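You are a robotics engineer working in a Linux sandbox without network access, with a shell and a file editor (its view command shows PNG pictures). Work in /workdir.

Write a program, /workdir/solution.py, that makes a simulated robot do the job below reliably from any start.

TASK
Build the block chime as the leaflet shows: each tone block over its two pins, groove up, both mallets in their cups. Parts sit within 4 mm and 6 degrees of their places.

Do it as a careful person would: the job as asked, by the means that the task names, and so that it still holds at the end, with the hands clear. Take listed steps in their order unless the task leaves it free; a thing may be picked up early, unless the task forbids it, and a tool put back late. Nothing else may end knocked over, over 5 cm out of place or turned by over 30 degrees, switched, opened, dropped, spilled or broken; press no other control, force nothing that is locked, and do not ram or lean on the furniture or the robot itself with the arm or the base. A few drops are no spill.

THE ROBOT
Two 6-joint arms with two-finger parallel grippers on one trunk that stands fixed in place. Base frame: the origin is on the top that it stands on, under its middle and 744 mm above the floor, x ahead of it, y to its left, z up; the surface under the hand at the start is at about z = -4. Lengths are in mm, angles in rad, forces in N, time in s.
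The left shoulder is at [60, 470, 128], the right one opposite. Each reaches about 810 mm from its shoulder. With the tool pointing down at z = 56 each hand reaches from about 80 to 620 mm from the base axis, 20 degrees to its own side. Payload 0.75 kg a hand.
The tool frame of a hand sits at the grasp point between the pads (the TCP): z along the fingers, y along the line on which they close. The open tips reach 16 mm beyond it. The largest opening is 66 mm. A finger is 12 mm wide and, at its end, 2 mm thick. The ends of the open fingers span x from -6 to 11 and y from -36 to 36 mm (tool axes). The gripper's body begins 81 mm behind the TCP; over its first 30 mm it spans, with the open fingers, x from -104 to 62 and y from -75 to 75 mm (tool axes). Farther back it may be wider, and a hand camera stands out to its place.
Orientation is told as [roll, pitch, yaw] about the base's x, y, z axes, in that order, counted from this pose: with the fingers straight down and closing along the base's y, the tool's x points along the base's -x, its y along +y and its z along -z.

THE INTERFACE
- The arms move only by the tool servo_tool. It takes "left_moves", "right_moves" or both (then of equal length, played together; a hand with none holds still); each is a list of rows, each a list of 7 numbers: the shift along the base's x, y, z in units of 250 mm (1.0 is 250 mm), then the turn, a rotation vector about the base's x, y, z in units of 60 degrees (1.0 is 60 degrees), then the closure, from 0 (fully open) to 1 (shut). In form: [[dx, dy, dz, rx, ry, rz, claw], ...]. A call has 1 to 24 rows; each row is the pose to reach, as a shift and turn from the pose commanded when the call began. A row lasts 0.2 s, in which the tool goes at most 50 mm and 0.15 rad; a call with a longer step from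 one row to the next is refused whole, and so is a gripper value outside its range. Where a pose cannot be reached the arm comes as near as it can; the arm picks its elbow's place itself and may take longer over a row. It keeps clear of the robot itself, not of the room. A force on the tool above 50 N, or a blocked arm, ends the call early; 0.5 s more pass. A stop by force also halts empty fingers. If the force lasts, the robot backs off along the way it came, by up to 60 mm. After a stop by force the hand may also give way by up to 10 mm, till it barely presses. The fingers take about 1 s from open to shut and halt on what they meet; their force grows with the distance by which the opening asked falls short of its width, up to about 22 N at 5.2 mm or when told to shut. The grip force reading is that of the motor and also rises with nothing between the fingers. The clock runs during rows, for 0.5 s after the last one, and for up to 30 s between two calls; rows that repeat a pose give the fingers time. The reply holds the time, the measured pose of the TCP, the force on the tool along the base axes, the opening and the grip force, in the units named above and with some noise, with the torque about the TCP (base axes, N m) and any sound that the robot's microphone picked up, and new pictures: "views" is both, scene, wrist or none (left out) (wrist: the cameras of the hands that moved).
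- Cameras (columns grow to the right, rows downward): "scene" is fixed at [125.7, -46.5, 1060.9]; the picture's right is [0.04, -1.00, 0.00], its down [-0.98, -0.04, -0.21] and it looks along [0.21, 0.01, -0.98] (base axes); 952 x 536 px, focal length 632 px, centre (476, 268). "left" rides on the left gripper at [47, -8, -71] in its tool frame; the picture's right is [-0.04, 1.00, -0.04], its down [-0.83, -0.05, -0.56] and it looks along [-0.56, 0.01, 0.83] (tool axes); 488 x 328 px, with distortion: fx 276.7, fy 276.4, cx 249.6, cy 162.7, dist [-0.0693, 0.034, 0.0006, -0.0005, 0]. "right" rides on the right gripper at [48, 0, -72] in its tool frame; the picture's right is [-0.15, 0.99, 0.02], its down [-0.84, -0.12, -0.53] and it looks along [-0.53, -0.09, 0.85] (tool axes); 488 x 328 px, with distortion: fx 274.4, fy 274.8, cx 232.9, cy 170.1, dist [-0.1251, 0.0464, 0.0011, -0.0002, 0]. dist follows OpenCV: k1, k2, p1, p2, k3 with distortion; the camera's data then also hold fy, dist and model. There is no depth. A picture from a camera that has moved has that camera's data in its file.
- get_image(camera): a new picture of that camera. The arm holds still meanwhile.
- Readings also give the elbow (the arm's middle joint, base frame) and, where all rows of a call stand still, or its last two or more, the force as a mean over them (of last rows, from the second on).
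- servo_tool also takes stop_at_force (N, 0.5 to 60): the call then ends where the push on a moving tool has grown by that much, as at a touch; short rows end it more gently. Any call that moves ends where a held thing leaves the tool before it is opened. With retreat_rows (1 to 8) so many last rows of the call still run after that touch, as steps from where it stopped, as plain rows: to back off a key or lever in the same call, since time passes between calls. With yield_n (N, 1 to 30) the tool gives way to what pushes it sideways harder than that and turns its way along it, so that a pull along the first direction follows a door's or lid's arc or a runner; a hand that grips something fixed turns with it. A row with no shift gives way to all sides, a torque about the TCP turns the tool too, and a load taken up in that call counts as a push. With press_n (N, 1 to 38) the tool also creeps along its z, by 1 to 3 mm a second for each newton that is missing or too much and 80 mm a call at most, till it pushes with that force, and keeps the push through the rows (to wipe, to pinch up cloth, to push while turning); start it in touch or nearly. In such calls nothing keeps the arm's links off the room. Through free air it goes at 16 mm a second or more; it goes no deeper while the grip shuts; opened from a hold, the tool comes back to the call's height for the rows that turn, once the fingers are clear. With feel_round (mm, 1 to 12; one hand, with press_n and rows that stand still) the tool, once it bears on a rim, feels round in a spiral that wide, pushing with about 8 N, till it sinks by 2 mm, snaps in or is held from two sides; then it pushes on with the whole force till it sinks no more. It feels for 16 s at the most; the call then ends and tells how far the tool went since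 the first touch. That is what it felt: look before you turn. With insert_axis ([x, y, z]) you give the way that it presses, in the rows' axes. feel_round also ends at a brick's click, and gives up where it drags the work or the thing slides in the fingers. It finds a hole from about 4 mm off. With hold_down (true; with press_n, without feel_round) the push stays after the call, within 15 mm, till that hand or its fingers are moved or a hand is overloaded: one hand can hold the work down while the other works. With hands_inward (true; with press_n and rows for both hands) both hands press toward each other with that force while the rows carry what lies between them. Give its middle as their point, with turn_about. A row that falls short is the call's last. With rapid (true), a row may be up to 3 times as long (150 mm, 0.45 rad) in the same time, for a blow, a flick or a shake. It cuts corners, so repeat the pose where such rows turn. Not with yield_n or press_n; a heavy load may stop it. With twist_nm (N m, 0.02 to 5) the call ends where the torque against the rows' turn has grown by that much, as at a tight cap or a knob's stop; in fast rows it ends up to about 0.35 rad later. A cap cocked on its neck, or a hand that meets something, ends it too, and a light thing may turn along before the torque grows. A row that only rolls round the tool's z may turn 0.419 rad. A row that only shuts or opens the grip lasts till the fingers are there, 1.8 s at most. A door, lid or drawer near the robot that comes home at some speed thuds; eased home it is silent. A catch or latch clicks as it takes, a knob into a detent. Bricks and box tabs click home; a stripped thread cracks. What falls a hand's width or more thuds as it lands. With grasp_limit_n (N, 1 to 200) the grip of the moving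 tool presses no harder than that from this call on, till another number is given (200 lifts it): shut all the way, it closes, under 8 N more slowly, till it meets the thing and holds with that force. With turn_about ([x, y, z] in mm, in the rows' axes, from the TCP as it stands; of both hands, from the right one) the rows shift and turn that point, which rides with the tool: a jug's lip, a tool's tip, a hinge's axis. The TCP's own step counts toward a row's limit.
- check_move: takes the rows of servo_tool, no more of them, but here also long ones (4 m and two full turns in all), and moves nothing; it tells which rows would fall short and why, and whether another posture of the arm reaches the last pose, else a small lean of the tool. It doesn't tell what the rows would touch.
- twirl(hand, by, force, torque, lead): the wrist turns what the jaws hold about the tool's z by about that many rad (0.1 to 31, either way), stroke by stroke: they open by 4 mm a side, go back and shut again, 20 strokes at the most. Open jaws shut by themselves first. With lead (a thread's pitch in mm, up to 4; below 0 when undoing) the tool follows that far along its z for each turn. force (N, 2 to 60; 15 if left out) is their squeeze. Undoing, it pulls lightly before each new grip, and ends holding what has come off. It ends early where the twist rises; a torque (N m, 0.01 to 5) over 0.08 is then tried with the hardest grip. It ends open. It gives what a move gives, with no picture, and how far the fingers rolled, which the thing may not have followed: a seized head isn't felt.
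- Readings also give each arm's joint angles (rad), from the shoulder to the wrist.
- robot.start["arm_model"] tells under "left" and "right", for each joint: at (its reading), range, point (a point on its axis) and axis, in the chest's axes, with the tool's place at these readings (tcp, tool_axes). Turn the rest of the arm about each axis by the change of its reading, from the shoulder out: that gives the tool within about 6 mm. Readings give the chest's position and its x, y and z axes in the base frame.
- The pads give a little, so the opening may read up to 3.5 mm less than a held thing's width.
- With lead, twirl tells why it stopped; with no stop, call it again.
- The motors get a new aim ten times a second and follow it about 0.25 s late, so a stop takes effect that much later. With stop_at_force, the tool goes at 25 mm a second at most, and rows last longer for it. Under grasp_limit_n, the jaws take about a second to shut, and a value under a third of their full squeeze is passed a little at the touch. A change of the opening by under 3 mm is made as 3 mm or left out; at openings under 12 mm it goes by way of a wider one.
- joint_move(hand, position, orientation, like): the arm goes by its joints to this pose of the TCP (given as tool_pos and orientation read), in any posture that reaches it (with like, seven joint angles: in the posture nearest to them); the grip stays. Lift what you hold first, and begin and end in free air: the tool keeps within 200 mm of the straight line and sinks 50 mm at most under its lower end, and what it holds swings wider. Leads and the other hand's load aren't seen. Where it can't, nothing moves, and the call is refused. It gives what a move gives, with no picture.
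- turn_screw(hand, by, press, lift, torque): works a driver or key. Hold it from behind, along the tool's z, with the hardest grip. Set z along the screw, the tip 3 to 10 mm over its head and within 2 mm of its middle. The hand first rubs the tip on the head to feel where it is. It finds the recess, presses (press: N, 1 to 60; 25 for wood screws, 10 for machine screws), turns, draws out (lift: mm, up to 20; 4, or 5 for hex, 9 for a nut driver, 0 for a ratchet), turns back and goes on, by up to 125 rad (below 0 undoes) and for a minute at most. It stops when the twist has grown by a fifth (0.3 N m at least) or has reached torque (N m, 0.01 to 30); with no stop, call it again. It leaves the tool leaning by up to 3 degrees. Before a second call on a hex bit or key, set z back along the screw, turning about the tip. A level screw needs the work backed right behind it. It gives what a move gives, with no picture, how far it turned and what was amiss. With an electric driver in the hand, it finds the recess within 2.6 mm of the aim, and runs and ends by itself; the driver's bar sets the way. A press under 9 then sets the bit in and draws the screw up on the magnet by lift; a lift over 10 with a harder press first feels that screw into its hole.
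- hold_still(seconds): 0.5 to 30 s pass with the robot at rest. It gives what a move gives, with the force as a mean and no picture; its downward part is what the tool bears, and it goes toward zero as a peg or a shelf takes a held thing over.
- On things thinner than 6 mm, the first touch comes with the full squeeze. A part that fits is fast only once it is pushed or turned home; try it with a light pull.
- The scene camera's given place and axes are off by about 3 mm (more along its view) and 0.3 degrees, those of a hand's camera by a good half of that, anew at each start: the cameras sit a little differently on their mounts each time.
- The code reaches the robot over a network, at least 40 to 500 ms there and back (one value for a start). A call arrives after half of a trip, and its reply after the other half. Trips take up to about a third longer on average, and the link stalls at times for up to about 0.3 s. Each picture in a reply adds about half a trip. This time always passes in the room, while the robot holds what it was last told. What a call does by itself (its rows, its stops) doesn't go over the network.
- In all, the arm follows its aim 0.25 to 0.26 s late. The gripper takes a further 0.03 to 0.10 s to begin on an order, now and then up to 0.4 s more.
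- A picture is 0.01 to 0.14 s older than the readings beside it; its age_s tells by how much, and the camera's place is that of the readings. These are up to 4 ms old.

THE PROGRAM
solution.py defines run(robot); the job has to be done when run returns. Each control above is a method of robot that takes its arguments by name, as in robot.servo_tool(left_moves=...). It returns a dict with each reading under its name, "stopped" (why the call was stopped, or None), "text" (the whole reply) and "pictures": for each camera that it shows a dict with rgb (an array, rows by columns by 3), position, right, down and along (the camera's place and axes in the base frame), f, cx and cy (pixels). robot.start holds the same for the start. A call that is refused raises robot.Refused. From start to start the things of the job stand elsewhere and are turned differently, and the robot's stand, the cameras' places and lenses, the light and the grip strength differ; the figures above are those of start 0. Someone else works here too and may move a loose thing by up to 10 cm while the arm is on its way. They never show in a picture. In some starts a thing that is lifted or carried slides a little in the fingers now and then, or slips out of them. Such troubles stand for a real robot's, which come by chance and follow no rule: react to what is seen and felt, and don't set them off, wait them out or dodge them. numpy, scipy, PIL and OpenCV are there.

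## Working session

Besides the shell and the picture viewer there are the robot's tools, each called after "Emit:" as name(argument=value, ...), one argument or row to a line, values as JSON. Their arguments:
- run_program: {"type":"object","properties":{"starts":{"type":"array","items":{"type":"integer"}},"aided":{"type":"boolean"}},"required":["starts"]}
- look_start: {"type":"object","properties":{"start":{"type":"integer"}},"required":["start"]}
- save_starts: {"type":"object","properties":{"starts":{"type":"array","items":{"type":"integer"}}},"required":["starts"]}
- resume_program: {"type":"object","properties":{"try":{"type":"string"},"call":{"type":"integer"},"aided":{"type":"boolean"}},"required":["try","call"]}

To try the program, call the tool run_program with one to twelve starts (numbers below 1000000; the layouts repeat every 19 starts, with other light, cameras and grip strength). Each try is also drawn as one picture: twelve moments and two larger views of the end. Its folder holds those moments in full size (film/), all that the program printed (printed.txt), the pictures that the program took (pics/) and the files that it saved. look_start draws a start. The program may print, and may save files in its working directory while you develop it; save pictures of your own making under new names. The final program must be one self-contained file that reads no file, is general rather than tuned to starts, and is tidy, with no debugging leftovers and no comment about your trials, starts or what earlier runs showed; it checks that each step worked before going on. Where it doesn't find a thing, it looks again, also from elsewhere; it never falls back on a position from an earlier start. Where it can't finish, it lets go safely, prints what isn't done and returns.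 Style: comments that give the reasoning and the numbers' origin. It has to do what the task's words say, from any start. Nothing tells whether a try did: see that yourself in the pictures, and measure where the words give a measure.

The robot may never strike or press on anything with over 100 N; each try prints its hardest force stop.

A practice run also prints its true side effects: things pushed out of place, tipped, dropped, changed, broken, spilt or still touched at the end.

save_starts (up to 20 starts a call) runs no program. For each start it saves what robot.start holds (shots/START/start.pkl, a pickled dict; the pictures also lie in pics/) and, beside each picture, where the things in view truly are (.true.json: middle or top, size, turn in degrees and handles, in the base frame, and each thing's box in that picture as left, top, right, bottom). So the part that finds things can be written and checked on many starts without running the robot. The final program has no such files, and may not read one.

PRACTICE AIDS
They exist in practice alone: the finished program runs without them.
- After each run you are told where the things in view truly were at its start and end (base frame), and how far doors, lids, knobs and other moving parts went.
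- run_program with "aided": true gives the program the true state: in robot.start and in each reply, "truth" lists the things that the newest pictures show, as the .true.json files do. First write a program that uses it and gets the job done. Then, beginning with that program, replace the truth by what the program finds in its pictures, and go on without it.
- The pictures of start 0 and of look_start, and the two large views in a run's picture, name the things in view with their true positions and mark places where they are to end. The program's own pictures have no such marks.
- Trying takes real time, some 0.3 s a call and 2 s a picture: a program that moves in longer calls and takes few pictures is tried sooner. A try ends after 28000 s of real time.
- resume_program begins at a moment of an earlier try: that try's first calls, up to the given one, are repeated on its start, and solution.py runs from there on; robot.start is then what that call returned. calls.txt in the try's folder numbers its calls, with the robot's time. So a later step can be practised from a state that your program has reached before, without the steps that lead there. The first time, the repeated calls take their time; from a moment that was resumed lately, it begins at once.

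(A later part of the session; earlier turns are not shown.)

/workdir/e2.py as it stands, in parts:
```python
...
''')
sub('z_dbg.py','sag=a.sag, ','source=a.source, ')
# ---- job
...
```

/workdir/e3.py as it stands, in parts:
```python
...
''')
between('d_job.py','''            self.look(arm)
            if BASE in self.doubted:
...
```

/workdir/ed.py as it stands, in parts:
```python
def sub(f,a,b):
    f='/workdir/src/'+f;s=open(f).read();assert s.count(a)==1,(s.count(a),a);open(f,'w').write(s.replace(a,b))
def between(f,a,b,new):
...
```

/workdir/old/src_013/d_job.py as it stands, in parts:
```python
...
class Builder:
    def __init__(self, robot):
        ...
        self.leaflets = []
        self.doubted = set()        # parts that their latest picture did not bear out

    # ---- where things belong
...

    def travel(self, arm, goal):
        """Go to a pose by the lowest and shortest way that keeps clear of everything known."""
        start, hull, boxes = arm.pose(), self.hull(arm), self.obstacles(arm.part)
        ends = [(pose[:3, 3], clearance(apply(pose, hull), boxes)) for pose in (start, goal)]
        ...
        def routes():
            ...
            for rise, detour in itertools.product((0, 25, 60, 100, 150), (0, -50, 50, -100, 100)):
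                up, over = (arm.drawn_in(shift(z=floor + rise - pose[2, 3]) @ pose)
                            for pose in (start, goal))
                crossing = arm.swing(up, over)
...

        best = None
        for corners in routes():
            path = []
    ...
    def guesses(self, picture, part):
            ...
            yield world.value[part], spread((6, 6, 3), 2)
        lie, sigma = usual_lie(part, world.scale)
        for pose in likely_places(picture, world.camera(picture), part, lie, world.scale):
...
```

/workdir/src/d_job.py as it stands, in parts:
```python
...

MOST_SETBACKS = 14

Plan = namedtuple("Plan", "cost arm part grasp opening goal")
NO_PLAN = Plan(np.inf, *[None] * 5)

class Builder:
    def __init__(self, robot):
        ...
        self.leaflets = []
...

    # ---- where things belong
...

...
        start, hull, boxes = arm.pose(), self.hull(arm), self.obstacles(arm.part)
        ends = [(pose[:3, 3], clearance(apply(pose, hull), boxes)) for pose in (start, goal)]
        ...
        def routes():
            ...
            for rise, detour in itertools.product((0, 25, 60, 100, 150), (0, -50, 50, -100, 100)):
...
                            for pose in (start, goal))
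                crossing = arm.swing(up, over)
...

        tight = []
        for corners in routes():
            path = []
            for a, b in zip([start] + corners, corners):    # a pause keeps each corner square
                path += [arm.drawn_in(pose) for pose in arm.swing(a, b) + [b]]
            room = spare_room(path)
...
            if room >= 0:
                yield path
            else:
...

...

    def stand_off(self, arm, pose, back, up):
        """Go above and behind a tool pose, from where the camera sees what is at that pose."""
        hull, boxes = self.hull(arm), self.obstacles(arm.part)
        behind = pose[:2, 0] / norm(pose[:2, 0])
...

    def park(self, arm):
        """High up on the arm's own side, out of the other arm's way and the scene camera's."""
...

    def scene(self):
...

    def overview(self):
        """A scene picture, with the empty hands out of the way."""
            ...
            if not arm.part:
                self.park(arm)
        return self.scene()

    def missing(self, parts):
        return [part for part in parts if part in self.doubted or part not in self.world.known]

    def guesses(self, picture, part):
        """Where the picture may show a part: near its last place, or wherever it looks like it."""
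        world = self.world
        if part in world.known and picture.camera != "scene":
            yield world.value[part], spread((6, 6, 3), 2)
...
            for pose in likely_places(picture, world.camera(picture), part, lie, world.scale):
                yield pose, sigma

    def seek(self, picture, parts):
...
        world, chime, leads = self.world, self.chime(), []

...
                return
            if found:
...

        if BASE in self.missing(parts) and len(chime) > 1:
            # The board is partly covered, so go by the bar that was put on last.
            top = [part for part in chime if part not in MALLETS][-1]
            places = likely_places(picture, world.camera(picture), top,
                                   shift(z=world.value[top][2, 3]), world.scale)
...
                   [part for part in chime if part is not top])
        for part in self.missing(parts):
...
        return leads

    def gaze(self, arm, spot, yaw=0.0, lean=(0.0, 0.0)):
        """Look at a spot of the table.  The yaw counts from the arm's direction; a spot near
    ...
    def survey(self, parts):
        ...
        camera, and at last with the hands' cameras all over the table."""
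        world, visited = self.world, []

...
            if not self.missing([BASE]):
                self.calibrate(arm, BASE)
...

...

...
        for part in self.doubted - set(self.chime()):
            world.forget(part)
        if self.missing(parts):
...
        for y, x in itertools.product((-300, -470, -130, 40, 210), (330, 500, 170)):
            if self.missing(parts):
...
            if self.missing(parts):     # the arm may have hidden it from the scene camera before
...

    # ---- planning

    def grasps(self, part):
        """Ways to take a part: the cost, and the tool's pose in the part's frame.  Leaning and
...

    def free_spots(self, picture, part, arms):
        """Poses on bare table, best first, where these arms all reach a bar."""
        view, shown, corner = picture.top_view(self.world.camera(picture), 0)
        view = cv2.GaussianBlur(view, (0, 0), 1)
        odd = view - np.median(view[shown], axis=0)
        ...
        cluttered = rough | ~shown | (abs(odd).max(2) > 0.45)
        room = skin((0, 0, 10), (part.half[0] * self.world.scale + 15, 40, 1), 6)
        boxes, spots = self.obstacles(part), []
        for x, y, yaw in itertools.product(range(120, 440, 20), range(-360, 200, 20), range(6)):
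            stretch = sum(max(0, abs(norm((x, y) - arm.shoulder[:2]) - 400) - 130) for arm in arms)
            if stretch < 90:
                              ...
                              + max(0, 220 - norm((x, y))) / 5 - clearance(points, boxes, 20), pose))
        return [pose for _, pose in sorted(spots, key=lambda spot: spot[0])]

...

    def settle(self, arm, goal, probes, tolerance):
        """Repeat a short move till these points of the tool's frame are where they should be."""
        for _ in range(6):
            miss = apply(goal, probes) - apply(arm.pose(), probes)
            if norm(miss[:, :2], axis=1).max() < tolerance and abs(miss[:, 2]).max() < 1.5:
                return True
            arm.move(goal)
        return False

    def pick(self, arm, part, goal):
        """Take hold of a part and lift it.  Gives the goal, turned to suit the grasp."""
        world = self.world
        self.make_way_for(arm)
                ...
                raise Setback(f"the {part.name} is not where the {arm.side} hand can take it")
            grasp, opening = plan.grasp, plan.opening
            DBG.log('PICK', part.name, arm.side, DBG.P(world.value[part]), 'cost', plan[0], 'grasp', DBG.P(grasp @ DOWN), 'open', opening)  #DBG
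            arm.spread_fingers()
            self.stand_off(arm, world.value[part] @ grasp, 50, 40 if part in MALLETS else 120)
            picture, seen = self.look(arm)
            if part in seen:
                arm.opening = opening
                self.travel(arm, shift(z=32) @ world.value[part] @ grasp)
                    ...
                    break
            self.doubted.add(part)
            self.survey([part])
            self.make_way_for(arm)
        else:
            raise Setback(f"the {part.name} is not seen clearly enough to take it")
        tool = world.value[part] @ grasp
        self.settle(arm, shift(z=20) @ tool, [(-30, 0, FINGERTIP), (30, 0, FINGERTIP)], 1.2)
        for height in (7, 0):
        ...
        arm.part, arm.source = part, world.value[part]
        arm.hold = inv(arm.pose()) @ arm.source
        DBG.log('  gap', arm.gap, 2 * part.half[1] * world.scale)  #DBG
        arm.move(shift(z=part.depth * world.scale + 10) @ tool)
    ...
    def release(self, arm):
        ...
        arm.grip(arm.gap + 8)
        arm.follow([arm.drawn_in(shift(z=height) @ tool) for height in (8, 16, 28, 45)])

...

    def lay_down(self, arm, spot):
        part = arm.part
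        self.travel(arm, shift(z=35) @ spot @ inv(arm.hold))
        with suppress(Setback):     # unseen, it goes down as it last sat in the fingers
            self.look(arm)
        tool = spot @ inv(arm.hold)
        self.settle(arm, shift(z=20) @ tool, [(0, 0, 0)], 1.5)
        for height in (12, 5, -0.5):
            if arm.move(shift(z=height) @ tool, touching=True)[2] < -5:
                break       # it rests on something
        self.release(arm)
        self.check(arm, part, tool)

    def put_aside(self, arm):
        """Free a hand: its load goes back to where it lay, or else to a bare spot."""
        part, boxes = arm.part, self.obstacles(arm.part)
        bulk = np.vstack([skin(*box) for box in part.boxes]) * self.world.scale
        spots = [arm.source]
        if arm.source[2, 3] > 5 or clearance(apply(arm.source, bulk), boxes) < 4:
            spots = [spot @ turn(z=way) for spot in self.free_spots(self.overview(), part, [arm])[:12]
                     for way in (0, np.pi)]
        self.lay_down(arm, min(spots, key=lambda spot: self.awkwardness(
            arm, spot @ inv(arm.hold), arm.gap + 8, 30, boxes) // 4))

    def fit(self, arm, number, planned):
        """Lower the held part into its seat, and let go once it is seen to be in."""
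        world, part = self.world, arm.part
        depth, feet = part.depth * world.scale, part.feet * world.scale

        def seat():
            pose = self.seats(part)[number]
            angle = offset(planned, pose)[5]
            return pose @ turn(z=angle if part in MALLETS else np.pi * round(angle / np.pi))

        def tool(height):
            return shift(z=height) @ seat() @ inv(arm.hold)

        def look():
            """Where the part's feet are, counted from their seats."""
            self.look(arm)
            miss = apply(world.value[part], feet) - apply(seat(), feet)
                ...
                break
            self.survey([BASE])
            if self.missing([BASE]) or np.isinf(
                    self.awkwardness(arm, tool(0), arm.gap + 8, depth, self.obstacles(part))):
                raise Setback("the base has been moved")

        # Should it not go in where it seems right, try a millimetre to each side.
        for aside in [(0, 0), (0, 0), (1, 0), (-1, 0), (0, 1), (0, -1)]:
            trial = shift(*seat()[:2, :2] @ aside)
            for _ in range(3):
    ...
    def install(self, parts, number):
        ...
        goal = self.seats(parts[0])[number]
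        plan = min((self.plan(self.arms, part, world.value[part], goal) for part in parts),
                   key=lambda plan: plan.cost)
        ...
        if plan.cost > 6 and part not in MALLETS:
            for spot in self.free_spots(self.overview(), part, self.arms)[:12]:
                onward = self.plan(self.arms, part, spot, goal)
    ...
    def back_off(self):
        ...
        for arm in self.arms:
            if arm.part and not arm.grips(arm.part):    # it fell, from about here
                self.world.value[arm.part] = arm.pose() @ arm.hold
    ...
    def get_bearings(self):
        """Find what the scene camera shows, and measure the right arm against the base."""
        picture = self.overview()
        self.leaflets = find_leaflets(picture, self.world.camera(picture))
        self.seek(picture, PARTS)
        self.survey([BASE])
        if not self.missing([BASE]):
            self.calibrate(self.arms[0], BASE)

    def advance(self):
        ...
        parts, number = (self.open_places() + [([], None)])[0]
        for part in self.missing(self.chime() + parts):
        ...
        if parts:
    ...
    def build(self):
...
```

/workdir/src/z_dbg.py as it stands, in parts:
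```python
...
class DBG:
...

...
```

```bash
cd /workdir && export OMP_NUM_THREADS=1 && cat > /tmp/e.py <<'E'
import sys;sys.path.insert(0,'/workdir')
from ed import *
F='d_job.py'
sub(F,'''        self.doubted = set()        # parts that their latest picture did not bear out
''','''        self.doubted = set()        # parts whose place no hand's picture bears out just now
        self.disturbed = set()      # parts that may have come to lie in any way
        self.snags = []             # places where a finger met something unforeseen
''')
sub(F,'''    def travel(self, arm, goal):
        """Go to a pose by the lowest and shortest way that keeps clear of everything known."""
''','''    def ways(self, arm, goal):
        """Paths to a pose: first the lowest and shortest that keep well clear of everything
        known, then the tighter ones."""
''')
sub(F,'''                up, over = (arm.drawn_in(shift(z=floor + rise - pose[2, 3]) @ pose)
''','''                up, over = (arm.drawn_in(shift(z=floor + rise - pose[2, 3]) @ pose, 0.45)
''')
between(F,'''        best = None
        for corners in routes():''','''    def park(self, arm):''','''        tight = []
        for corners in routes():
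            path = []
            for a, b in zip([start] + corners, corners):    # a pause keeps each corner square
                path += [arm.drawn_in(pose) for pose in arm.swing(a, b) + [b]]
            room = spare_room(path)
            DBG.routes[id(path)] = 'room', room, 'ends', ends[0][1], ends[1][1], len(corners), corners[0][2, 3]  #DBG
            if room >= 0:
                yield path
            else:
                tight.append((round(-room), path))
        yield from (path for _, path in sorted(tight, key=lambda entry: entry[0]))

    def travel(self, arm, *goals):
        """Go to the first of these poses that the arm can get to."""
        for goal in goals:
            for path in itertools.islice(self.ways(arm, goal), 3):
                if arm.allows(path):
                    DBG.log('  travel', arm.side, DBG.P(goal @ DOWN), *DBG.routes[id(path)])  #DBG
                    return arm.follow(path)
        raise Setback(f"the {arm.side} arm found no way")

    def stand_off(self, arm, pose, back, up):
        """Go above and behind a tool pose, from where the camera sees what is at that pose."""
        hull, boxes = self.hull(arm), self.obstacles(arm.part)
        behind = pose[:2, 0] / norm(pose[:2, 0])
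        options = [arm.drawn_in(shift(*behind * distance, up + rise) @ pose, 0.45)
                   for rise in (0, 30, 60, 100) for distance in dict.fromkeys([back, back / 2, 0])]
        self.travel(arm, *sorted(options, key=lambda option: (
            not arm.reaches(option), -clearance(apply(option, hull), boxes, 14))))

''')
between(F,'''    def scene(self):''','''    def overview(self):''','''    def scene(self):
        return Picture("scene", self.robot.get_image(camera="scene")["pictures"]["scene"])

''')
between(F,'''        lie, sigma = usual_lie(part, world.scale)''','''    def gaze(self''','''        for lie, sigma in lies(part, world.scale, part in self.disturbed):
            for pose in likely_places(picture, world.camera(picture), part, lie, world.scale):
                yield pose, sigma

    def seek(self, picture, parts):
        """Search a picture for those of the parts that are missing.  Gives leads, each a part
        and a spot: what the picture shows only in part, or only from the distant scene camera."""
        world, chime, leads = self.world, self.chime(), []

        def search(part, guesses, along=()):
            taken = self.boxes(set(world.known) - self.doubted - {part, *along})
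            found, spots = world.search(picture, part, guesses, taken, along)
            if found and picture.camera != "scene":
                self.doubted -= {part, *along}
                return
            if found:
                self.doubted |= {part, *along}
                world.loosen_together([part, *along], 2, 1)
            leads.extend((BASE if along else part, spot) for spot in spots)

        if BASE in self.missing(parts) and len(chime) > 1:
            # The board is partly covered, so go by the bar that was put on last.
            top = [part for part in chime if part not in MALLETS][-1]
            places = likely_places(picture, world.camera(picture), top,
                                   shift(z=world.value[top][2, 3]), world.scale)
            search(top, [(pose @ turn(z=way), spread(4, 3))
                         for pose in [world.value[top]] + places for way in (0, np.pi)],
                   [part for part in chime if part is not top])
        for part in self.missing(parts):
            search(part, self.guesses(picture, part))
        return leads

''')
between(F,'''        world, visited = self.world, []
''','''    # ---- planning''','''        world, visited = self.world, []

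        def look_round(spot, wanted, yaw=0.0):
            arm = self.arms[int(norm(spot - self.arms[0].shoulder[:2]) > 700 and spot[1] > 0)]
            if not self.missing([BASE]):
                self.calibrate(arm, BASE)
            return self.seek(self.gaze(arm, spot, yaw), wanted)

        def follow_up(leads):
            while leads:
                part, spot = leads.pop()
                visits = sum(other is part and norm(spot - at) < 50 for other, at in visited)
                if self.missing([part]) and visits < 2:
                    visited.append((part, spot))
                    leads += look_round(spot, [part], 1.2 * visits)

        follow_up([(part, world.value[part][:2, 3]) for part in 2 * parts[::-1]
                   if part in self.doubted])
        for part in self.doubted - set(self.chime()):
            world.forget(part)
        if self.missing(parts):
            follow_up(2 * self.seek(self.overview(), parts)[::-1])
        for y, x in itertools.product((-300, -470, -130, 40, 210), (330, 500, 170)):
            if self.missing(parts):
                follow_up(look_round(np.array([x, y]), parts))
            if self.missing(parts):     # the arm may have hidden it from the scene camera before
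                follow_up(self.seek(self.scene(), parts))

''')
sub('z_dbg.py','ncc = {};','ncc = {}; routes = {};')
between('z_dbg.py','''    @staticmethod
    def watch''','''    snaps = {}''','')
sub('z_dbg.py',"doubted=[p.name for p in b.doubted],","doubted=[p.name for p in b.doubted], disturbed=[p.name for p in b.disturbed],")
sub('z_dbg.py',"source=a.source,","source=a.source, width=a.width,")
sub('z_dbg.py',"b.leaflets = sn['leaflets']","b.leaflets = sn['leaflets']; b.disturbed = {P[k] for k in sn.get('disturbed', [])}")
sub('z_dbg.py',"a.part = P.get(a.part)","a.part = P.get(a.part); a.width = a.width or a.gap + 2; b.disturbed |= {a.part} - {None}")
E
python /tmp/e.py && echo ok
```

```text
ok
```

```bash
cd /workdir && export OMP_NUM_THREADS=1 && cat > /tmp/e.py <<'E'
import sys;sys.path.insert(0,'/workdir')
from ed import *
F='d_job.py'
between(F,'''        world, chime, leads = self.world, self.chime(), []

        def search''','''        if BASE in self.missing(parts) and len(chime) > 1:''','''        world, chime, leads = self.world, self.chime(), []
        accounted_for = set(world.known) - self.doubted

        def search(part, guesses, along=()):
            group = [part, *along]
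            taken = self.boxes(accounted_for.difference(group))
            found, spots = world.search(picture, part, guesses, taken, along)
            leads.extend((BASE if along else part, spot) for spot in spots)
            if found:
                accounted_for.update(group)
                self.doubted.difference_update(group)
                if picture.camera == "scene":
                    self.doubted.update(group)
                    world.loosen_together(group, 2, 1)

''')
between(F,'''    def grasps(self, part):''','''    def free_spots(self''','''    def grasps(self, part, up):
        """Ways to take a part whose frame has the vertical `up`: the cost, and the tool's pose
        in that frame.  Leaning and rolling add reach, and like a grip off the middle they get
        round tall neighbours."""
        if part in MALLETS:
            # At these leans the camera sees the stick's end, on one side of the ball or the
            # other.  A ball on the table leaves room for the fingertips only.
            yaws, leans, back = ((np.arange(12) * np.pi / 6, (-8, 0), 4) if up[2] > 0.9
                                 else ([bearing(-up)], (-60, -52, -70), 10))
            for yaw, lean, roll in itertools.product(yaws, leans, (0, -15, 15, -30, 30)):
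                yield ((abs(lean - leans[0]) + abs(roll)) / 8,
                       turn(z=yaw) @ turn(y=lean * DEG) @ turn(x=roll * DEG)
                       @ DOWN @ shift(-1, 0, -max(back, 4 + abs(roll) / 8)))
            return
        half = part.half * self.world.scale
        face = 90 * round(np.arctan2(-up[1], up[2]) / (90 * DEG))
        # Leaning far forward, the camera would lose sight of a block's far hole.
        leans = (0, -10, 10, -18, 18, 25) if part in RAILS else (0, -10, 8, -18, -26, -36)
        for way, lean, along, roll in itertools.product(
                (0, np.pi), leans, (0, -0.34, 0.34, -0.68, 0.68), (0, -8, 8, -16, 16)):
            tips = 4 + abs(lean) / 10 + abs(roll) / 5       # their height over the bar's underside
            yield (abs(lean) / 8 + 10 * abs(along) + abs(roll) / 2,
                   shift(z=half[2]) @ turn(x=(face + roll) * DEG) @ turn(z=way)
                   @ shift(along * half[0], 0, tips - half[2])
                   @ turn(y=lean * DEG) @ DOWN @ shift(z=-FINGERTIP))

    def awkwardness(self, arm, tool, gap, lift, boxes):
        """The cost of working at a tool pose; infinite where the hand cannot."""
        raised = shift(z=lift) @ tool
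        if not (arm.reaches(tool) and arm.reaches(raised)):
            return np.inf
        fingers, gripper = apply(tool, finger_points(gap)), apply(tool, GRIPPER)
        body = min(clearance(np.vstack([gripper, *fingers[4:]]), boxes, 15), gripper[:, 2].min())
        tips = min(clearance(np.vstack(fingers[:4]), boxes, 3), fingers[..., 2].min())
        joints = arm.reading_for(raised)
        return (np.inf if body < 3 else (15 - body) / 2 + 2 * (3 - tips)
                + 8 * max(0, 0.55 - joints[2]) + 0.2 * abs(joints[5])
                + sum(8 for snag in self.snags if norm(snag - tool[:3, 3]) < 15))

    def plan(self, arms, part, pose, goal):
        """The cheapest Plan for taking a part from a pose to a goal; NO_PLAN if there is none."""
        scale, boxes = self.world.scale, self.obstacles(part)
        width = 2 * scale * part.half[1 if abs(pose[2, 2]) > abs(pose[2, 1]) else 2]
        lift = part.depth * scale + 10
        goals = [goal @ turn(z=angle * DEG) for angle in range(0, 360, 20 if part in MALLETS else 180)]
        best = NO_PLAN
        for (cost, grasp), arm in itertools.product(
                sorted(self.grasps(part, pose[2, :3]), key=lambda entry: entry[0]), arms):
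            if cost >= best.cost:
                break
            tool = pose @ grasp
            cost, opening = min((cost + tight + self.awkwardness(arm, tool, gap, lift, boxes), gap)
                                for gap, tight in ((width + 14, 0), (width + 7, 1)))
            if cost >= best.cost:
                continue
            costs = [cost + self.awkwardness(arm, g @ grasp, width + 7, lift, boxes) for g in goals]
            near_robot = clearance(apply(tool, GRIPPER), self.robot_boxes, 70) < 70
            if min(costs) < best.cost and (not near_robot or arm.can_descend_to(tool)):
                best = Plan(min(costs), arm, part, grasp, width, opening, goals[np.argmin(costs)])
        return best

''')
sub(F,'''"cost arm part grasp opening goal")
NO_PLAN = Plan(np.inf, *[None] * 5)''','''"cost arm part grasp width opening goal")
NO_PLAN = Plan(np.inf, *[None] * 6)''')
between(F,'''    def free_spots(self''','''        view = cv2.GaussianBlur''','''    def free_spots(self, part, arms, beside=0):
        """The best poses on bare table where these arms all reach a part, with so much more
        room on its -y side."""
        picture = self.overview()
        view, shown, corner = picture.top_view(self.world.camera(picture), 0)
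''')
sub(F,"room = skin((0, 0, 10), (part.half[0] * self.world.scale + 15, 40, 1), 6)","room = skin((0, -beside / 2, 10), (part.half[0] + 20, 40 + beside / 2, 1), 6)")
sub(F,"range(-360, 200, 20), range(6)):","range(-360, 200, 20),\n                                           range(12 if beside else 6)):")
sub(F,"key=lambda spot: spot[0])]","key=lambda spot: spot[0])[:16]]")
between(F,'''    def settle(self''','''    def pick(self''','''    def settle(self, arm, goal, probes, tolerance):
        """Repeat a short move till these points of the tool's frame are where they should be."""
        for _ in range(6):
            miss = apply(goal, probes) - apply(arm.pose(), probes)
            if norm(miss[:, :2], axis=1).max() < tolerance and abs(miss[:, 2]).max() < 1.5:
                return True
            arm.move(goal)
        if abs(miss).max() > 6:
            raise Setback(f"the {arm.side} hand does not get where it is sent")
        return False

''')
sub(F,'''            grasp, opening = plan.grasp, plan.opening
''','''            grasp = plan.grasp
''')
sub(F,"'open', opening)","'open', plan.opening)")
between(F,'''            picture, seen = self.look(arm)
            if part in seen:
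                arm.opening''','''            self.doubted.add(part)
            self.survey([part])''','''            if part in self.look(arm)[1]:
                arm.opening = plan.opening
                self.travel(arm, withdrawn(world.value[part] @ grasp, 32))
                if part in self.look(arm)[1]:
                    break
''')
between(F,'''        self.settle(arm, shift(z=20) @ tool, [(-30''','''        arm.hold = inv(arm.pose())''','''        self.settle(arm, withdrawn(tool, 20), [(-30, 0, FINGERTIP), (30, 0, FINGERTIP)], 1.2)
        self.disturbed.add(part)
        for height in (7, 0):
            if arm.move(withdrawn(tool, height), touching=True)[2] < -4.5:
                self.snags.append(tool[:3, 3])
                raise Setback(f"a finger met something beside the {part.name}")
        arm.grip(0)
        if not arm.grips(plan.width):
            raise Setback(f"the fingers did not close on the {part.name}")
        arm.part, arm.source, arm.width = part, world.value[part], plan.width
''')
sub(F,"arm.gap, 2 * part.half[1] * world.scale)","arm.gap, plan.width)")
sub(F,"arm.drawn_in(shift(z=height) @ tool) for height in (8","arm.drawn_in(withdrawn(tool, height)) for height in (8")
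sub(F,'''        self.doubted.add(part)
        for back, up in''','''        self.doubted.add(part)
        if tool[2, 2] > -np.cos(33 * DEG):
            tool = levelled(tool)
        for back, up in''')
sub(F,"not arm.grips(arm.part):","not arm.grips(arm.width):")
E
python /tmp/e.py && echo ok
```

```text
ok
```

```bash
cd /workdir && export OMP_NUM_THREADS=1 && cat > /tmp/e.py <<'E'
import sys;sys.path.insert(0,'/workdir')
from ed import *
F='d_job.py'
between(F,'''            # At these leans the camera sees''','''        half = part.half * self.world.scale
        face''','''            # At these leans the camera sees the stick's end, on one side of the ball or the other.
            if up[2] > 0.9:
                for yaw, lean, roll in itertools.product(range(0, 360, 30), (8, 0),
                                                         (0, -15, 15, -30, 30)):
                    yield ((8 - lean + abs(roll)) / 8,
                           turn(z=yaw * DEG) @ turn(x=roll * DEG) @ turn(y=lean * DEG)
                           @ DOWN @ shift(-1, 0, -4 - abs(roll) / 8))
            else:       # a ball that lies on the table is taken with the fingertips
                for lean, roll in itertools.product((60, 52, 70), (0, -12, 12)):
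                    yield ((abs(lean - 60) + abs(roll)) / 8, turn(z=bearing(up) + roll * DEG)
                           @ turn(y=lean * DEG) @ DOWN @ shift(-1, 0, -10))
            return
''')
between(F,'''    def lay_down(self, arm, spot):''','''    def fit(self''','''    def lay_down(self, arm, spot):
        """Set the held bar down in that pose."""
        part = arm.part
        self.travel(arm, shift(z=40) @ spot @ inv(arm.hold))
        with suppress(Setback):     # unseen, it goes down as it last sat in the fingers
            self.look(arm)
        tool = spot @ inv(arm.hold)
        tool = shift(z=max(0, 2 - apply(tool, GRIPPER)[:, 2].min())) @ tool
        self.settle(arm, shift(z=20) @ tool, [(0, 0, 0)], 1.5)
        for height in (12, 5, -0.5):
            if arm.move(shift(z=height) @ tool, touching=True)[2] < -5:
                break       # it rests on something
        self.release(arm)
        self.check(arm, part, tool)

    def lay_mallet_down(self, arm, spots):
        """Set the stick's end on the table aslant, and lead the ball down in an arc about it;
        the ball turns between the pads."""
        length, boxes = STICK_LENGTH * self.world.scale, self.obstacles(arm.part)
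        grasp = turn(y=-30 * DEG) @ DOWN @ shift(*-arm.hold[:3, 3])
        arc = [shift(length * (0.5 - np.sin(slant)), 0, length * np.cos(slant) + 3) @ grasp
               for slant in np.linspace(np.arccos((grasp @ arm.hold)[2, 2]), 84 * DEG, 16)]
        spot = min(spots, key=lambda at: self.awkwardness(arm, at @ arc[-1], 30, 130, boxes) // 4)
        self.travel(arm, shift(z=25) @ spot @ arc[0])
        arm.follow([spot @ pose for pose in arc], touching=True)
        self.doubted.add(arm.part)
        self.world.forget(arm.part)
        self.release(arm)

    def put_aside(self, arm):
        """Free a hand: its load goes back to where it lay, or else to a bare spot."""
        part, boxes = arm.part, self.obstacles(arm.part)
        bulk = apply(arm.source, np.vstack([skin(*box) for box in part.boxes]) * self.world.scale)
        if part not in MALLETS and bulk[:, 2].mean() < 20 and clearance(bulk, boxes) > 4:
            return self.lay_down(arm, arm.source)
        spots = [spot @ turn(z=way) for spot in self.free_spots(part, [arm]) for way in (0, np.pi)]
        if part in MALLETS:
            return self.lay_mallet_down(arm, spots)
        lie = (turn(z=-bearing(arm.source[:, 0]))
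               @ shift(*-arm.source[:2, 3], -bulk[:, 2].min()) @ arm.source)
        self.lay_down(arm, min(spots, key=lambda spot: self.awkwardness(
            arm, spot @ lie @ inv(arm.hold), arm.gap + 8, 30, boxes) // 4) @ lie)

    def turn_over(self, part):
        """Roll a fallen bar by a quarter turn.  The gripper would meet the table beyond 50
        degrees of roll; with the grasp rolled 16 degrees the other way, the bar is set on its
        edge 27 degrees short of flat, and tips the rest of the way by itself."""
        pose, spots = self.world.value[part], self.free_spots(part, self.arms, beside=80)
        face = 90 if pose[2, 2] < -0.7 else 0
        for short, spot in itertools.product((27, 43), spots):
            goal = spot @ resting(part, -face - short, self.world.scale)
            plan = self.plan(self.arms, part, pose, goal)
            if plan.arm:
                DBG.log('TURN', part.name, DBG.P(goal), plan.cost)  #DBG
                return self.lay_down(plan.arm, self.pick(plan.arm, part, goal))
        raise Setback(f"no hand can turn the {part.name} over")

''')
sub(F,"room = skin((0, -beside / 2, 10), (part.half[0] + 20, 40 + beside / 2, 1), 6)","room = skin((0, -beside / 2, 10), (max(part.half[0], 70) + 20, 40 + beside / 2, 1), 6)")
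sub(F,'''        for aside in [(0, 0), (0, 0), (1, 0), (-1, 0), (0, 1), (0, -1)]:
''','''        for aside in [(0, 0)] + list(itertools.product((0, 1.2, -1.2), repeat=2)):
''')
between(F,'''        world = self.world
        goal = self.seats(parts[0])[number]''','''        plan = min((self.plan''','''        world = self.world
        parts = [part for part in parts if part in self.disturbed] or parts     # may be in the way
        for part in parts:
            if part not in MALLETS and world.value[part][2, 2] < abs(world.value[part][2, 1]):
                return self.turn_over(part)
        goal = self.seats(parts[0])[number]
''')
sub(F,"self.free_spots(self.overview(), part, self.arms)[:12]:","self.free_spots(part, self.arms):")
sub(F,'''        """Find what the scene camera shows, and measure the right arm against the base."""''','''        """Find the leaflets and the base.  The base gives the kit's scale, without which
        the blocks cannot be told apart by their lengths."""''')
sub(F,'''        self.seek(picture, PARTS)
        self.survey([BASE])
        if not self.missing([BASE]):
            self.calibrate(self.arms[0], BASE)
''','''        self.survey([BASE])
        if self.missing([BASE]):
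            raise Setback("the base was not found")
        self.calibrate(self.arms[0], BASE)
''')
sub(F,'''        for part in self.missing(self.chime() + parts):
''','''        self.disturbed.update(self.missing(PARTS))
        for part in self.missing(self.chime() + parts):
''')
between(F,'''        # The same trouble four times''','''        for arm in sorted(self.arms''','''        for _ in range(MOST_STEPS):
            try:
                if not self.advance():
                    break
            except (Setback, self.robot.Refused) as why:
                DBG.log('SETBACK', why)  #DBG
                setbacks.append(str(why))
                self.back_off()
                if setbacks.count(str(why)) == 5:       # this trouble will not go away
                    break
''')
sub(F,'''                self.park(arm)


def run''','''                self.park(arm)
        undone = [part.name for part in PARTS if part not in self.chime() or self.missing([part])]
        if undone:
            print(f"Not done: {', '.join(undone)}.  Last trouble: {(['none'] + setbacks)[-1]}.")
        else:
            print("The chime is built.")


def run''')
sub(F,"MOST_SETBACKS = 14","MOST_STEPS = 30     # ten parts, and room for setbacks")
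E
python /tmp/e.py && python build.py dev && sed -i 's/lie,sg=usual_lie(p,sc)/lie,sg=next(lies(p,sc,False))/' t_plan.py && (timeout 550 python t_plan.py 0 2 3 4 5 6 7 8 9 > o1.txt 2>&1 & timeout 550 python t_plan.py 18 10 11 12 13 14 15 16 17 > o2.txt 2>&1; wait; cat o1.txt o2.txt | tr -s ' ')
```

```text
 0 0 r2 r0 r3 r10>l1r2 r0 r16>l0r0 r0 X>l0r0 r0 r0 2s
 0 1 r0 r0 r0 r11>l1r0 r0 r16>l0r0 r0 l9 r4 r4 2s
 2 0 r0 r0 r0 r0 r0 r0 r0 r7 r0 r0 1s
 2 1 r0 r0 r0 r0 r0 r0 r0 r7 r0 r0 1s
 3 0 r0 r0 r2 l3 r0 r14>l10r0 r0 r3 r0 r0 1s
 3 1 r0 r0 r0 r20>l1r0 r0 r13>l7r0 r0 l2 r3 r1 2s
 4 0 r0 r0 r2 r0 r0 r16>l0r0 r0 X>l0r0 r0 r0 2s
 4 1 r0 r0 r0 r0 r0 l23>l0r0 r0 l7 r4 r2 2s
 5 0 r0 r0 r4 r12>l2r0 r0 r2 r1 r16>l0r0 r0 r0 1s
 5 1 r0 r0 r3 r12>l2r0 r0 r2 r0 r17>l0r0 r0 r0 1s
 6 0 r0 r0 r10>r10r1 r13>l1r0 r0 r1 r0 X>l9r0 r0 r0 2s
 6 1 r0 r0 r9>r10r0 r13>l1r0 r0 r1 r0 l13>l9r0 r3 r1 2s
 7 0 r0 r0 r0 l8 r0 r24>l0r0 r0 r0 r0 r0 1s
 7 1 r0 r0 r0 X>l0r0 r0 l24>l0r0 r0 r0 r2 r0 2s
 8 0 r0 r0 r1 r2 r0 r14>l0r0 r0 X>l0r0 r0 r0 2s
 8 1 r0 r0 r0 r2 r0 r12>l0r0 r0 l5 r3 r1 1s
 9 0 r0 r0 r0 X>l0r0 r0 l16>l0r0 r0 l3 r4 r2 2s
 9 1 r0 r0 r2 l2 r0 l29>l2r1 r0 X>l3r1 r0 r0 2s
18 0 r0 r0 r1 l15>l0r0 r0 r9>l0r0 r15>r14r0 X>l0r0 r0 r0 3s
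18 1 r0 r0 r0 X>l0r0 r0 r10>l0r0 r16>r14r0 l10>l0r0 r2 r1 3s
10 0 r0 r0 r2 r1 r0 r0 r0 X>l0r0 r0 r0 1s
10 1 r0 r0 r0 r1 r0 r0 r0 l10>l0r0 r4 r2 1s
11 0 r0 r0 r0 r0 r0 r2 r1 X>l0r0 r0 r0 1s
11 1 r0 r0 r0 r0 r0 r2 r1 l23>l0r0 r0 r0 1s
12 0 r0 r0 r5 l12>l0r0 r0 r2 r1 r3 r0 r0 1s
12 1 r0 r0 r0 X>l0r0 r0 r2 r1 r3 r4 r2 1s
13 0 r0 r0 r1 l12>l0r0 r0 r13>l0r0 r0 X>l0r0 r0 r0 2s
13 1 r0 r0 r0 X>l0r0 r0 r12>l0r0 r0 l7 r4 r2 2s
14 0 r0 r0 r0 r16>l1r0 r0 r0 r6 r10>l1r0 r0 r0 1s
14 1 r0 r0 r0 r13>l1r0 r0 r0 r6 r10>l1r0 r1 r0 1s
15 0 r0 r0 r0 r16>l9r0 r1 r0 r0 r6 r0 r0 1s
15 1 r0 r0 r0 r16>l9r0 r1 r0 r0 r6 r1 r0 1s
16 0 r0 r0 r0 r5 r0 r4 r0 r21>l0r0 r1 r0 1s
16 1 r0 r0 r0 r5 r0 r4 r0 r31>l0r0 r0 r0 1s
17 0 r0 r0 r1 l12>l0r0 r1 r17>l0r0 r0 X>l5r0 r0 r0 2s
17 1 r0 r0 r0 r24>l0r0 r0 r17>l0r0 r0 l9>l5r0 r3 r1 2s
```

Emit:
run_program(
  starts=[18,12,16,13],
  aided=true,
)

```text
start 18: the program ran to its end; ended at 737 s after 2752 calls; force stops 0; side effects: none; picture: runs/015_start18/film.png
truly, at the start (base frame, mm): chime base middle [410.0, -157.0, 16.0], turned -90.0 degrees; pinned rail middle [193.0, -117.0, 16.0], turned -87.0 degrees; pinned rail middle [272.0, -45.0, 16.0], turned -89.0 degrees; red grooved tone block middle [391.0, -353.0, 3.0], turned -176.0 degrees; orange grooved tone block middle [488.0, 159.0, 3.0], turned 0.0 degrees; yellow grooved tone block middle [357.0, -473.0, 3.0], turned -69.0 degrees; green grooved tone block middle [375.0, 81.0, 3.0], turned -4.0 degrees; blue grooved tone block middle [180.0, -412.0, 3.0], turned -85.0 degrees; purple grooved tone block middle [306.0, 172.0, 3.0], turned -18.0 degrees; mallet middle [252.0, -334.0, 69.0], turned -88.0 degrees; mallet middle [252.0, -401.0, 69.0], turned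 -88.0 degrees; leaflet middle [644.0, -95.0, 121.0], turned -90.0 degrees; slim dark foil packet middle [250.0, 301.0, 3.0], turned 2.0 degrees; slim copper foil packet middle [420.0, 307.0, 3.0], turned 2.0 degrees; slim silver foil packet middle [247.0, 381.0, 3.0], turned 2.0 degrees; slim copper foil packet middle [417.0, 387.0, 3.0], turned 2.0 degrees
truly, at the end (base frame, mm): chime base middle [410.0, -157.0, 16.0], turned -90.0 degrees; pinned rail middle [467.0, -143.0, 32.0], turned -97.0 degrees; pinned rail middle [353.0, -142.0, 32.0], turned -83.0 degrees; red grooved tone block middle [411.0, -40.0, 41.0], turned 180.0 degrees; orange grooved tone block middle [410.0, -81.0, 41.0], turned 180.0 degrees; yellow grooved tone block middle [409.0, -123.0, 41.0], turned 0.0 degrees; green grooved tone block middle [409.0, -163.0, 41.0], turned 180.0 degrees; blue grooved tone block middle [180.0, -412.0, 3.0], turned -85.0 degrees; purple grooved tone block middle [306.0, 172.0, 3.0], turned -18.0 degrees; mallet middle [252.0, -334.0, 69.0], turned -88.0 degrees; mallet middle [252.0, -401.0, 69.0], turned -88.0 degrees; short divider middle [291.0, -648.0, 14.0], turned -88.0 degrees; short divider middle [256.0, -649.0, 14.0], turned -88.0 degrees; short divider middle [327.0, -646.0, 14.0], turned -88.0 degrees; long divider middle [362.0, -645.0, 14.0], turned -88.0 degrees; press beam middle [281.0, 558.0, 5.0], turned -88.0 degrees
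Not done: blue block, purple block, first mallet, second mallet.  Last trouble: no hand can bring the blue block to its place.
[2752] END calls 2752 pics 96 real s 835.71 cpu 132.73

start 12: the program ran to its end; ended at 908 s after 591 calls; force stops 0; side effects: none; picture: runs/015_start12/film.png
truly, at the start (base frame, mm): chime base middle [426.0, -125.0, 17.0], turned -86.0 degrees; pinned rail middle [184.0, -177.0, 17.0], turned 76.0 degrees; pinned rail middle [263.0, -144.0, 17.0], turned -83.0 degrees; red grooved tone block middle [441.0, -313.0, 4.0], turned 5.0 degrees; orange grooved tone block middle [430.0, 179.0, 4.0], turned 151.0 degrees; yellow grooved tone block middle [443.0, -447.0, 4.0], turned -170.0 degrees; green grooved tone block middle [310.0, 62.0, 4.0], turned -6.0 degrees; blue grooved tone block middle [610.0, -381.0, 4.0], turned 18.0 degrees; purple grooved tone block middle [172.0, 150.0, 4.0], turned 74.0 degrees; mallet middle [265.0, -326.0, 70.0], turned -86.0 degrees; mallet middle [267.0, -392.0, 70.0], turned -86.0 degrees; slim dark foil packet middle [240.0, 310.0, 4.0], turned 4.0 degrees; slim copper foil packet middle [409.0, 321.0, 4.0], turned 4.0 degrees; slim silver foil packet middle [234.0, 389.0, 4.0], turned 4.0 degrees; slim copper foil packet middle [404.0, 401.0, 4.0], turned 4.0 degrees; leaflet middle [640.0, -74.0, 129.0], turned -86.0 degrees
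truly, at the end (base frame, mm): chime base middle [426.0, -125.0, 17.0], turned -86.0 degrees; pinned rail middle [369.0, -115.0, 33.0], turned -79.0 degrees; red grooved tone block middle [416.0, -9.0, 42.0], turned 4.0 degrees; orange grooved tone block middle [421.0, -51.0, 42.0], turned 4.0 degrees; yellow grooved tone block middle [423.0, -90.0, 42.0], turned -175.0 degrees; green grooved tone block middle [426.0, -131.0, 42.0], turned 4.0 degrees; blue grooved tone block middle [429.0, -173.0, 42.0], turned 4.0 degrees; purple grooved tone block middle [433.0, -212.0, 42.0], turned 4.0 degrees; mallet middle [465.0, -257.0, 81.0], turned -86.0 degrees; mallet middle [408.0, -260.0, 81.0], turned -86.0 degrees; short divider middle [281.0, -640.0, 15.0], turned -86.0 degrees; short divider middle [316.0, -637.0, 15.0], turned -86.0 degrees; short divider middle [350.0, -635.0, 15.0], turned -86.0 degrees; long divider middle [385.0, -633.0, 15.0], turned -86.0 degrees; press base middle [377.0, 575.0, 93.0], turned -86.0 degrees; press beam middle [262.0, 567.0, 7.0], turned -86.0 degrees
The chime is built.
[591] END calls 591 pics 146 real s 709.64 cpu 69.06

start 16: the program ran to its end; ended at 398 s after 388 calls; force stops 0; side effects: none; picture: runs/015_start16/film.png
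truly, at the start (base frame, mm): chime base middle [423.0, -204.0, 19.0], turned 93.0 degrees; pinned rail middle [150.0, -105.0, 19.0], turned 106.0 degrees; pinned rail middle [253.0, -152.0, 19.0], turned -86.0 degrees; red grooved tone block middle [427.0, -401.0, 6.0], turned -4.0 degrees; orange grooved tone block middle [283.0, 106.0, 6.0], turned -166.0 degrees; yellow grooved tone block middle [370.0, -536.0, 6.0], turned -3.0 degrees; green grooved tone block middle [427.0, 21.0, 6.0], turned -3.0 degrees; blue grooved tone block middle [406.0, -457.0, 6.0], turned 5.0 degrees; purple grooved tone block middle [429.0, 129.0, 6.0], turned 113.0 degrees; mallet middle [280.0, -412.0, 71.0], turned -86.0 degrees; mallet middle [282.0, -478.0, 71.0], turned -86.0 degrees; slim dark foil packet middle [251.0, 223.0, 8.0], turned 4.0 degrees; slim copper foil packet middle [420.0, 236.0, 8.0], turned 4.0 degrees; slim silver foil packet middle [245.0, 303.0, 8.0], turned 4.0 degrees; slim copper foil packet middle [414.0, 316.0, 8.0], turned 4.0 degrees; leaflet middle [639.0, -168.0, 134.0], turned -88.0 degrees
truly, at the end (base frame, mm): chime base middle [423.0, -204.0, 19.0], turned 93.0 degrees; pinned rail middle [479.0, -215.0, 35.0], turned 100.0 degrees; pinned rail middle [368.0, -221.0, 35.0], turned -94.0 degrees; red grooved tone block middle [429.0, -318.0, 43.0], turned 3.0 degrees; orange grooved tone block middle [427.0, -278.0, 43.0], turned 3.0 degrees; yellow grooved tone block middle [370.0, -536.0, 6.0], turned -3.0 degrees; green grooved tone block middle [427.0, 21.0, 6.0], turned -3.0 degrees; blue grooved tone block middle [406.0, -457.0, 6.0], turned 5.0 degrees; purple grooved tone block middle [429.0, 129.0, 6.0], turned 113.0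 degrees; mallet middle [282.0, -478.0, 71.0], turned -86.0 degrees; leaflet middle [639.0, -168.0, 134.0], turned -88.0 degrees; press base middle [386.0, 489.0, 96.0], turned -86.0 degrees; press beam middle [271.0, 480.0, 8.0], turned -86.0 degrees; white collar middle [194.0, 445.0, 6.0], turned -86.0 degrees; wing nut middle [199.0, 377.0, 9.0], turned -86.0 degrees; leaflet middle [604.0, 506.0, 134.0], turned -86.0 degrees
Not done: yellow block, green block, blue block, purple block, first mallet, second mallet.  Last trouble: the right arm found no way.
[388] END calls 388 pics 51 real s 316.08 cpu 29.75

start 13: the program ran to its end; ended at 746 s after 584 calls; force stops 0; side effects: none; picture: runs/015_start13/film.png
truly, at the start (base frame, mm): chime base middle [419.0, -132.0, 16.0], turned -84.0 degrees; pinned rail middle [187.0, -137.0, 15.0], turned -91.0 degrees; pinned rail middle [265.0, -165.0, 15.0], turned -79.0 degrees; red grooved tone block middle [435.0, -364.0, 2.0], turned -166.0 degrees; orange grooved tone block middle [461.0, 142.0, 2.0], turned 9.0 degrees; yellow grooved tone block middle [526.0, -433.0, 2.0], turned -7.0 degrees; green grooved tone block middle [402.0, 82.0, 2.0], turned 2.0 degrees; blue grooved tone block middle [446.0, -516.0, 2.0], turned 171.0 degrees; purple grooved tone block middle [446.0, 220.0, 2.0], turned -11.0 degrees; mallet middle [271.0, -339.0, 71.0], turned -86.0 degrees; mallet middle [272.0, -408.0, 71.0], turned -86.0 degrees; slim dark foil packet middle [251.0, 295.0, 3.0], turned 4.0 degrees; slim copper foil packet middle [420.0, 306.0, 3.0], turned 4.0 degrees; slim silver foil packet middle [246.0, 375.0, 3.0], turned 4.0 degrees; slim copper foil packet middle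 [416.0, 386.0, 3.0], turned 4.0 degrees; leaflet middle [641.0, -131.0, 123.0], turned -88.0 degrees
truly, at the end (base frame, mm): chime base middle [419.0, -132.0, 16.0], turned -84.0 degrees; pinned rail middle [475.0, -111.0, 32.0], turned -91.0 degrees; pinned rail middle [358.0, -123.0, 32.0], turned -77.0 degrees; red grooved tone block middle [405.0, -11.0, 42.0], turned -174.0 degrees; orange grooved tone block middle [409.0, -54.0, 42.0], turned -174.0 degrees; yellow grooved tone block middle [415.0, -95.0, 42.0], turned 6.0 degrees; green grooved tone block middle [418.0, -139.0, 42.0], turned -174.0 degrees; blue grooved tone block middle [422.0, -181.0, 42.0], turned -174.0 degrees; purple grooved tone block middle [427.0, -222.0, 42.0], turned -174.0 degrees; mallet middle [465.0, -268.0, 83.0], turned -87.0 degrees; mallet middle [402.0, -274.0, 83.0], turned -87.0 degrees; short divider middle [283.0, -654.0, 13.0], turned -86.0 degrees; short divider middle [319.0, -652.0, 13.0], turned -86.0 degrees; short divider middle [354.0, -650.0, 13.0], turned -86.0 degrees; press base middle [390.0, 559.0, 91.0], turned -86.0 degrees; press beam middle [275.0, 552.0, 4.0], turned -86.0 degrees
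The chime is built.
[584] END calls 584 pics 135 real s 605.37 cpu 51.50
```

```bash
cd /workdir && ./rep 015 TURN
```

```text
== 015_start12 10 placed; The chime is built.
[220] RELAY orange block (240.0,-80.0,0.0 y90.0 t0.0) 12.43 1.17 0.24
== 015_start13 10 placed; The chime is built.
[53] SETBACK the right arm stopped in row 5 (right hand): the held thing left the tool; the commanded pose is 
[182] RELAY orange block (220.0,-20.0,0.0 y90.0 t0.0) 13.25 0.23 0.22
[307] RELAY green block (220.0,-20.0,0.0 y90.0 t0.0) 12.23 0.24 0.20
[433] RELAY purple block (220.0,-20.0,0.0 y90.0 t0.0) inf 0.14 0.17
== 015_start16 4 placed; Not done: yellow block, green block, blue block, purple block, first mallet, second mallet.  Last trouble: the right arm found no way.
[230] SETBACK the right arm found no way
[269] SETBACK the right arm found no way
[307] SETBACK the right arm found no way
[345] SETBACK the right arm found no way
[383] SETBACK the right arm found no way
== 015_start18 6 placed; Not done: blue block, purple block, first mallet, second mallet.  Last trouble: no hand can bring the blue block to its place.
[164] RELAY orange block (220.0,0.0,0.0 y90.0 t0.0) 15.78 0.19 0.23
[287] RELAY green block (220.0,-20.0,0.0 y120.0 t0.0) 9.19 0.22 0.32
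[780] SETBACK the blue block is not where the right hand can take it
[1174] SETBACK no hand can bring the blue block to its place
[1568] SETBACK no hand can bring the blue block to its place
[1962] SETBACK no hand can bring the blue block to its place
[2356] SETBACK no hand can bring the blue block to its place
[2750] SETBACK no hand can bring the blue block to its place
```

```bash
cd /workdir && W=230 ./lg 015:16 183 200; python calls.py 015:16 186 235; W=200 ./lg 015:18 355 420 "check right" | head -20; W=200 ./lg 015:18 400 780 | sed -E 's/row [0-9, ]+//g; s/^\[[0-9]+\]//; s/short by.*//' | sort | uniq -c | sort -rn | head
```

```text
[183] probe F [ 0. -0.5 2.3]
[184] look red:18/18 ora:68/74 hold (-2.5,-0.3,-21.7 y-0.5 t18.7) d [ 0.12 0.16 -0.05 -0.52 -0.04 0.19]
[184] feet [-0.51 0.65 -6.42 -0.52 0.96 -6.26]
[185] move T (435.0,-278.8,66.3 y-177.1 t18.7) left [ 0.36 -0.81 0.09 -0.05 0.13 0.11] F [1.5 0.2 1.2]
[186] move T (435.0,-278.8,58.5 y-177.1 t18.7) left [ 0.46 -0.1 -0.47 -0.04 0.25 0.01] F [1.7 1.6 3.6]
[189] travel right (484.4,-276.2,169.0 y-177.2 t18.4) room 18.00 ends 30.00 30.00 1 168.95
[191] look right bas:11/11 1ra:19/19 2ra:85/90 red:65/65 ora:66/66 blu:71/71
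[192] travel right (424.5,-279.2,149.0 y-177.2 t18.4) room 18.00 ends 30.00 30.00 1 148.95
[194] look right bas:6/6 2ra:94/101 red:38/38 ora:38/38 blu:31/31
[194] PLACED orange block (430.6,-279.4,37.9 y-176.9 t0.4) [0.21 0.02 1.25 0.21 0.07 0.41] True
[194] PICK yellow block right (372.2,-537.2,0.1 y176.9 t0.0) cost 0.13 grasp (0.0,0.0,20.0 y180.0 t0.0) open 40.03
[195] check right hand would fall short: row 19 (row 19: joint 6 at its end (1 is at the shoulder); short by 9.0 mm and 3.421 rad; another posture of the arm reaches the last pose)
[196] check right hand would fall short: row 20 (row 20: joint 6 at its end (1 is at the shoulder); short by 8.0 mm and 3.421 rad; another posture of the arm reaches the last pose)
[197] check right hand would fall short: row 20 (row 20: joint 6 at its end (1 is at the shoulder); short by 11.0 mm and 3.421 rad; another posture of the arm reaches the last pose)
[198] check right hand would fall short: row 19 (row 19: joint 6 at its end (1 is at the shoulder); short by 8.0 mm and 3.403 rad; another posture of the arm reaches the last pose)
[199] check right hand would fall short: row 20 (row 20: joint 6 at its end (1 is at the shoulder); short by 8.0 mm and 3.403 rad; another posture of the arm reaches the last pose)
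[200] check right hand would fall short: row 20 (row 20: joint 6 at its end (1 is at the shoulder); short by 10.0 mm and 3.403 rad; another posture of the arm reaches the last pose)
186 r 2 [ 0. -1. -8.] [ 432. -279.   57.] gap 25.2 [0.44, 0.53, 0.0, 1.41, 0.06, 1.53, -2.79]
187 r 2 [0. 0. 0.] [ 431. -280.   56.] gap 33.1 [0.44, 0.53, 0.0, 1.42, 0.06, 1.52, -2.79]
188 r 5 [ 2.  5. 61.] [ 432. -278.  102.] gap 33.1 [0.45, 0.49, 0.0, 1.34, 0.06, 1.65, -2.77]
190 r 6 [50.  0. 52.] [ 482. -274.  165.] gap 66.0 [0.41, 0.68, 0.0, 0.8, 0.05, 2.0, -2.78]
193 r 5 [-63.  -4.  -8.] [ 422. -280.  150.] gap 66.0 [0.45, 0.42, 0.0, 1.28, 0.06, 1.77, -2.75]
231 r 2 [0. 0. 0.] [ 422. -280.  150.] gap 66.0 [0.45, 0.42, 0.0, 1.28, 0.06, 1.77, -2.75]
232 r 3 [ 1.  0. 54.] [ 423. -280.  202.] gap 66.0 [0.45, 0.41, 0.0, 1.12, 0.06, 1.93, -2.74]
233 l 2 [0. 0. 0.] [330. 501. 281.] gap 66.0 [-0.13, -0.27, 0.0, 1.68, 0.02, 1.74, -0.12]
[355] look bas:1/1 1ra:35/35 ora:33/33 gre:80/81 red:8/8 yel:30/30 2ra:1/1 hold (0.5,-0.1,-20.0 y0.3 t0.4) d [-0.02 -0. 0.01 -0.05 0.01 0.03]
[355] feet [-0.34 0.4 2.47 -0.34 0.66 2.21]
[356] probe F [0.6 0.7 1.6]
[357] look 1ra:30/32 ora:31/31 gre:77/79 red:3/3 yel:27/28 2ra:1/1 hold (0.4,-0.1,-19.9 y0.3 t0.5) d [ 0.03 0.01 -0.05 -0.05 0.01 0. ]
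[357] feet [-0.99 0.71 -5.1 -0.99 0.76 -4.92]
[358] move T (407.6,-165.2,65.9 y-0.7 t0.5) left [ 0.54 -0.92 -1.86 -0.12 0.14 -0.1 ] F [1.5 0.5 1.8]
[359] move T (407.6,-165.2,57.8 y-0.7 t0.5) left [ 0.95 -0.53 -2.12 -0.12 0.25 -0.11] F [1.1 1. 2.4]
[362] travel right (356.6,-164.2,169.9 y-0.6 t0.3) room 18.00 ends 30.00 30.00 1 169.90
[364] look right bas:35/37 1ra:78/81 ora:59/59 gre:93/93 red:45/45 yel:100/100 2ra:49/49
[365] travel right (416.6,-164.8,149.9 y-0.6 t0.3) room 18.00 ends 30.00 30.00 1 149.90
[367] look right bas:65/65 1ra:10/10 ora:42/42 gre:73/73 red:41/41 yel:69/69 2ra:49/52
[367] PLACED green block (406.6,-165.0,38.2 y-0.3 t0.2) [-1.23 0.27 0.48 -1.23 0.38 0.22] True
[386] travel right (280.0,-680.0,280.0 y-40.1 t0.0) room 18.00 ends 30.00 30.00 3 280.00
    381  check right hand would fall short: (: the arm would meet the robot's body; 
      1  SETBACK the blue block is not where the right hand can take it
```

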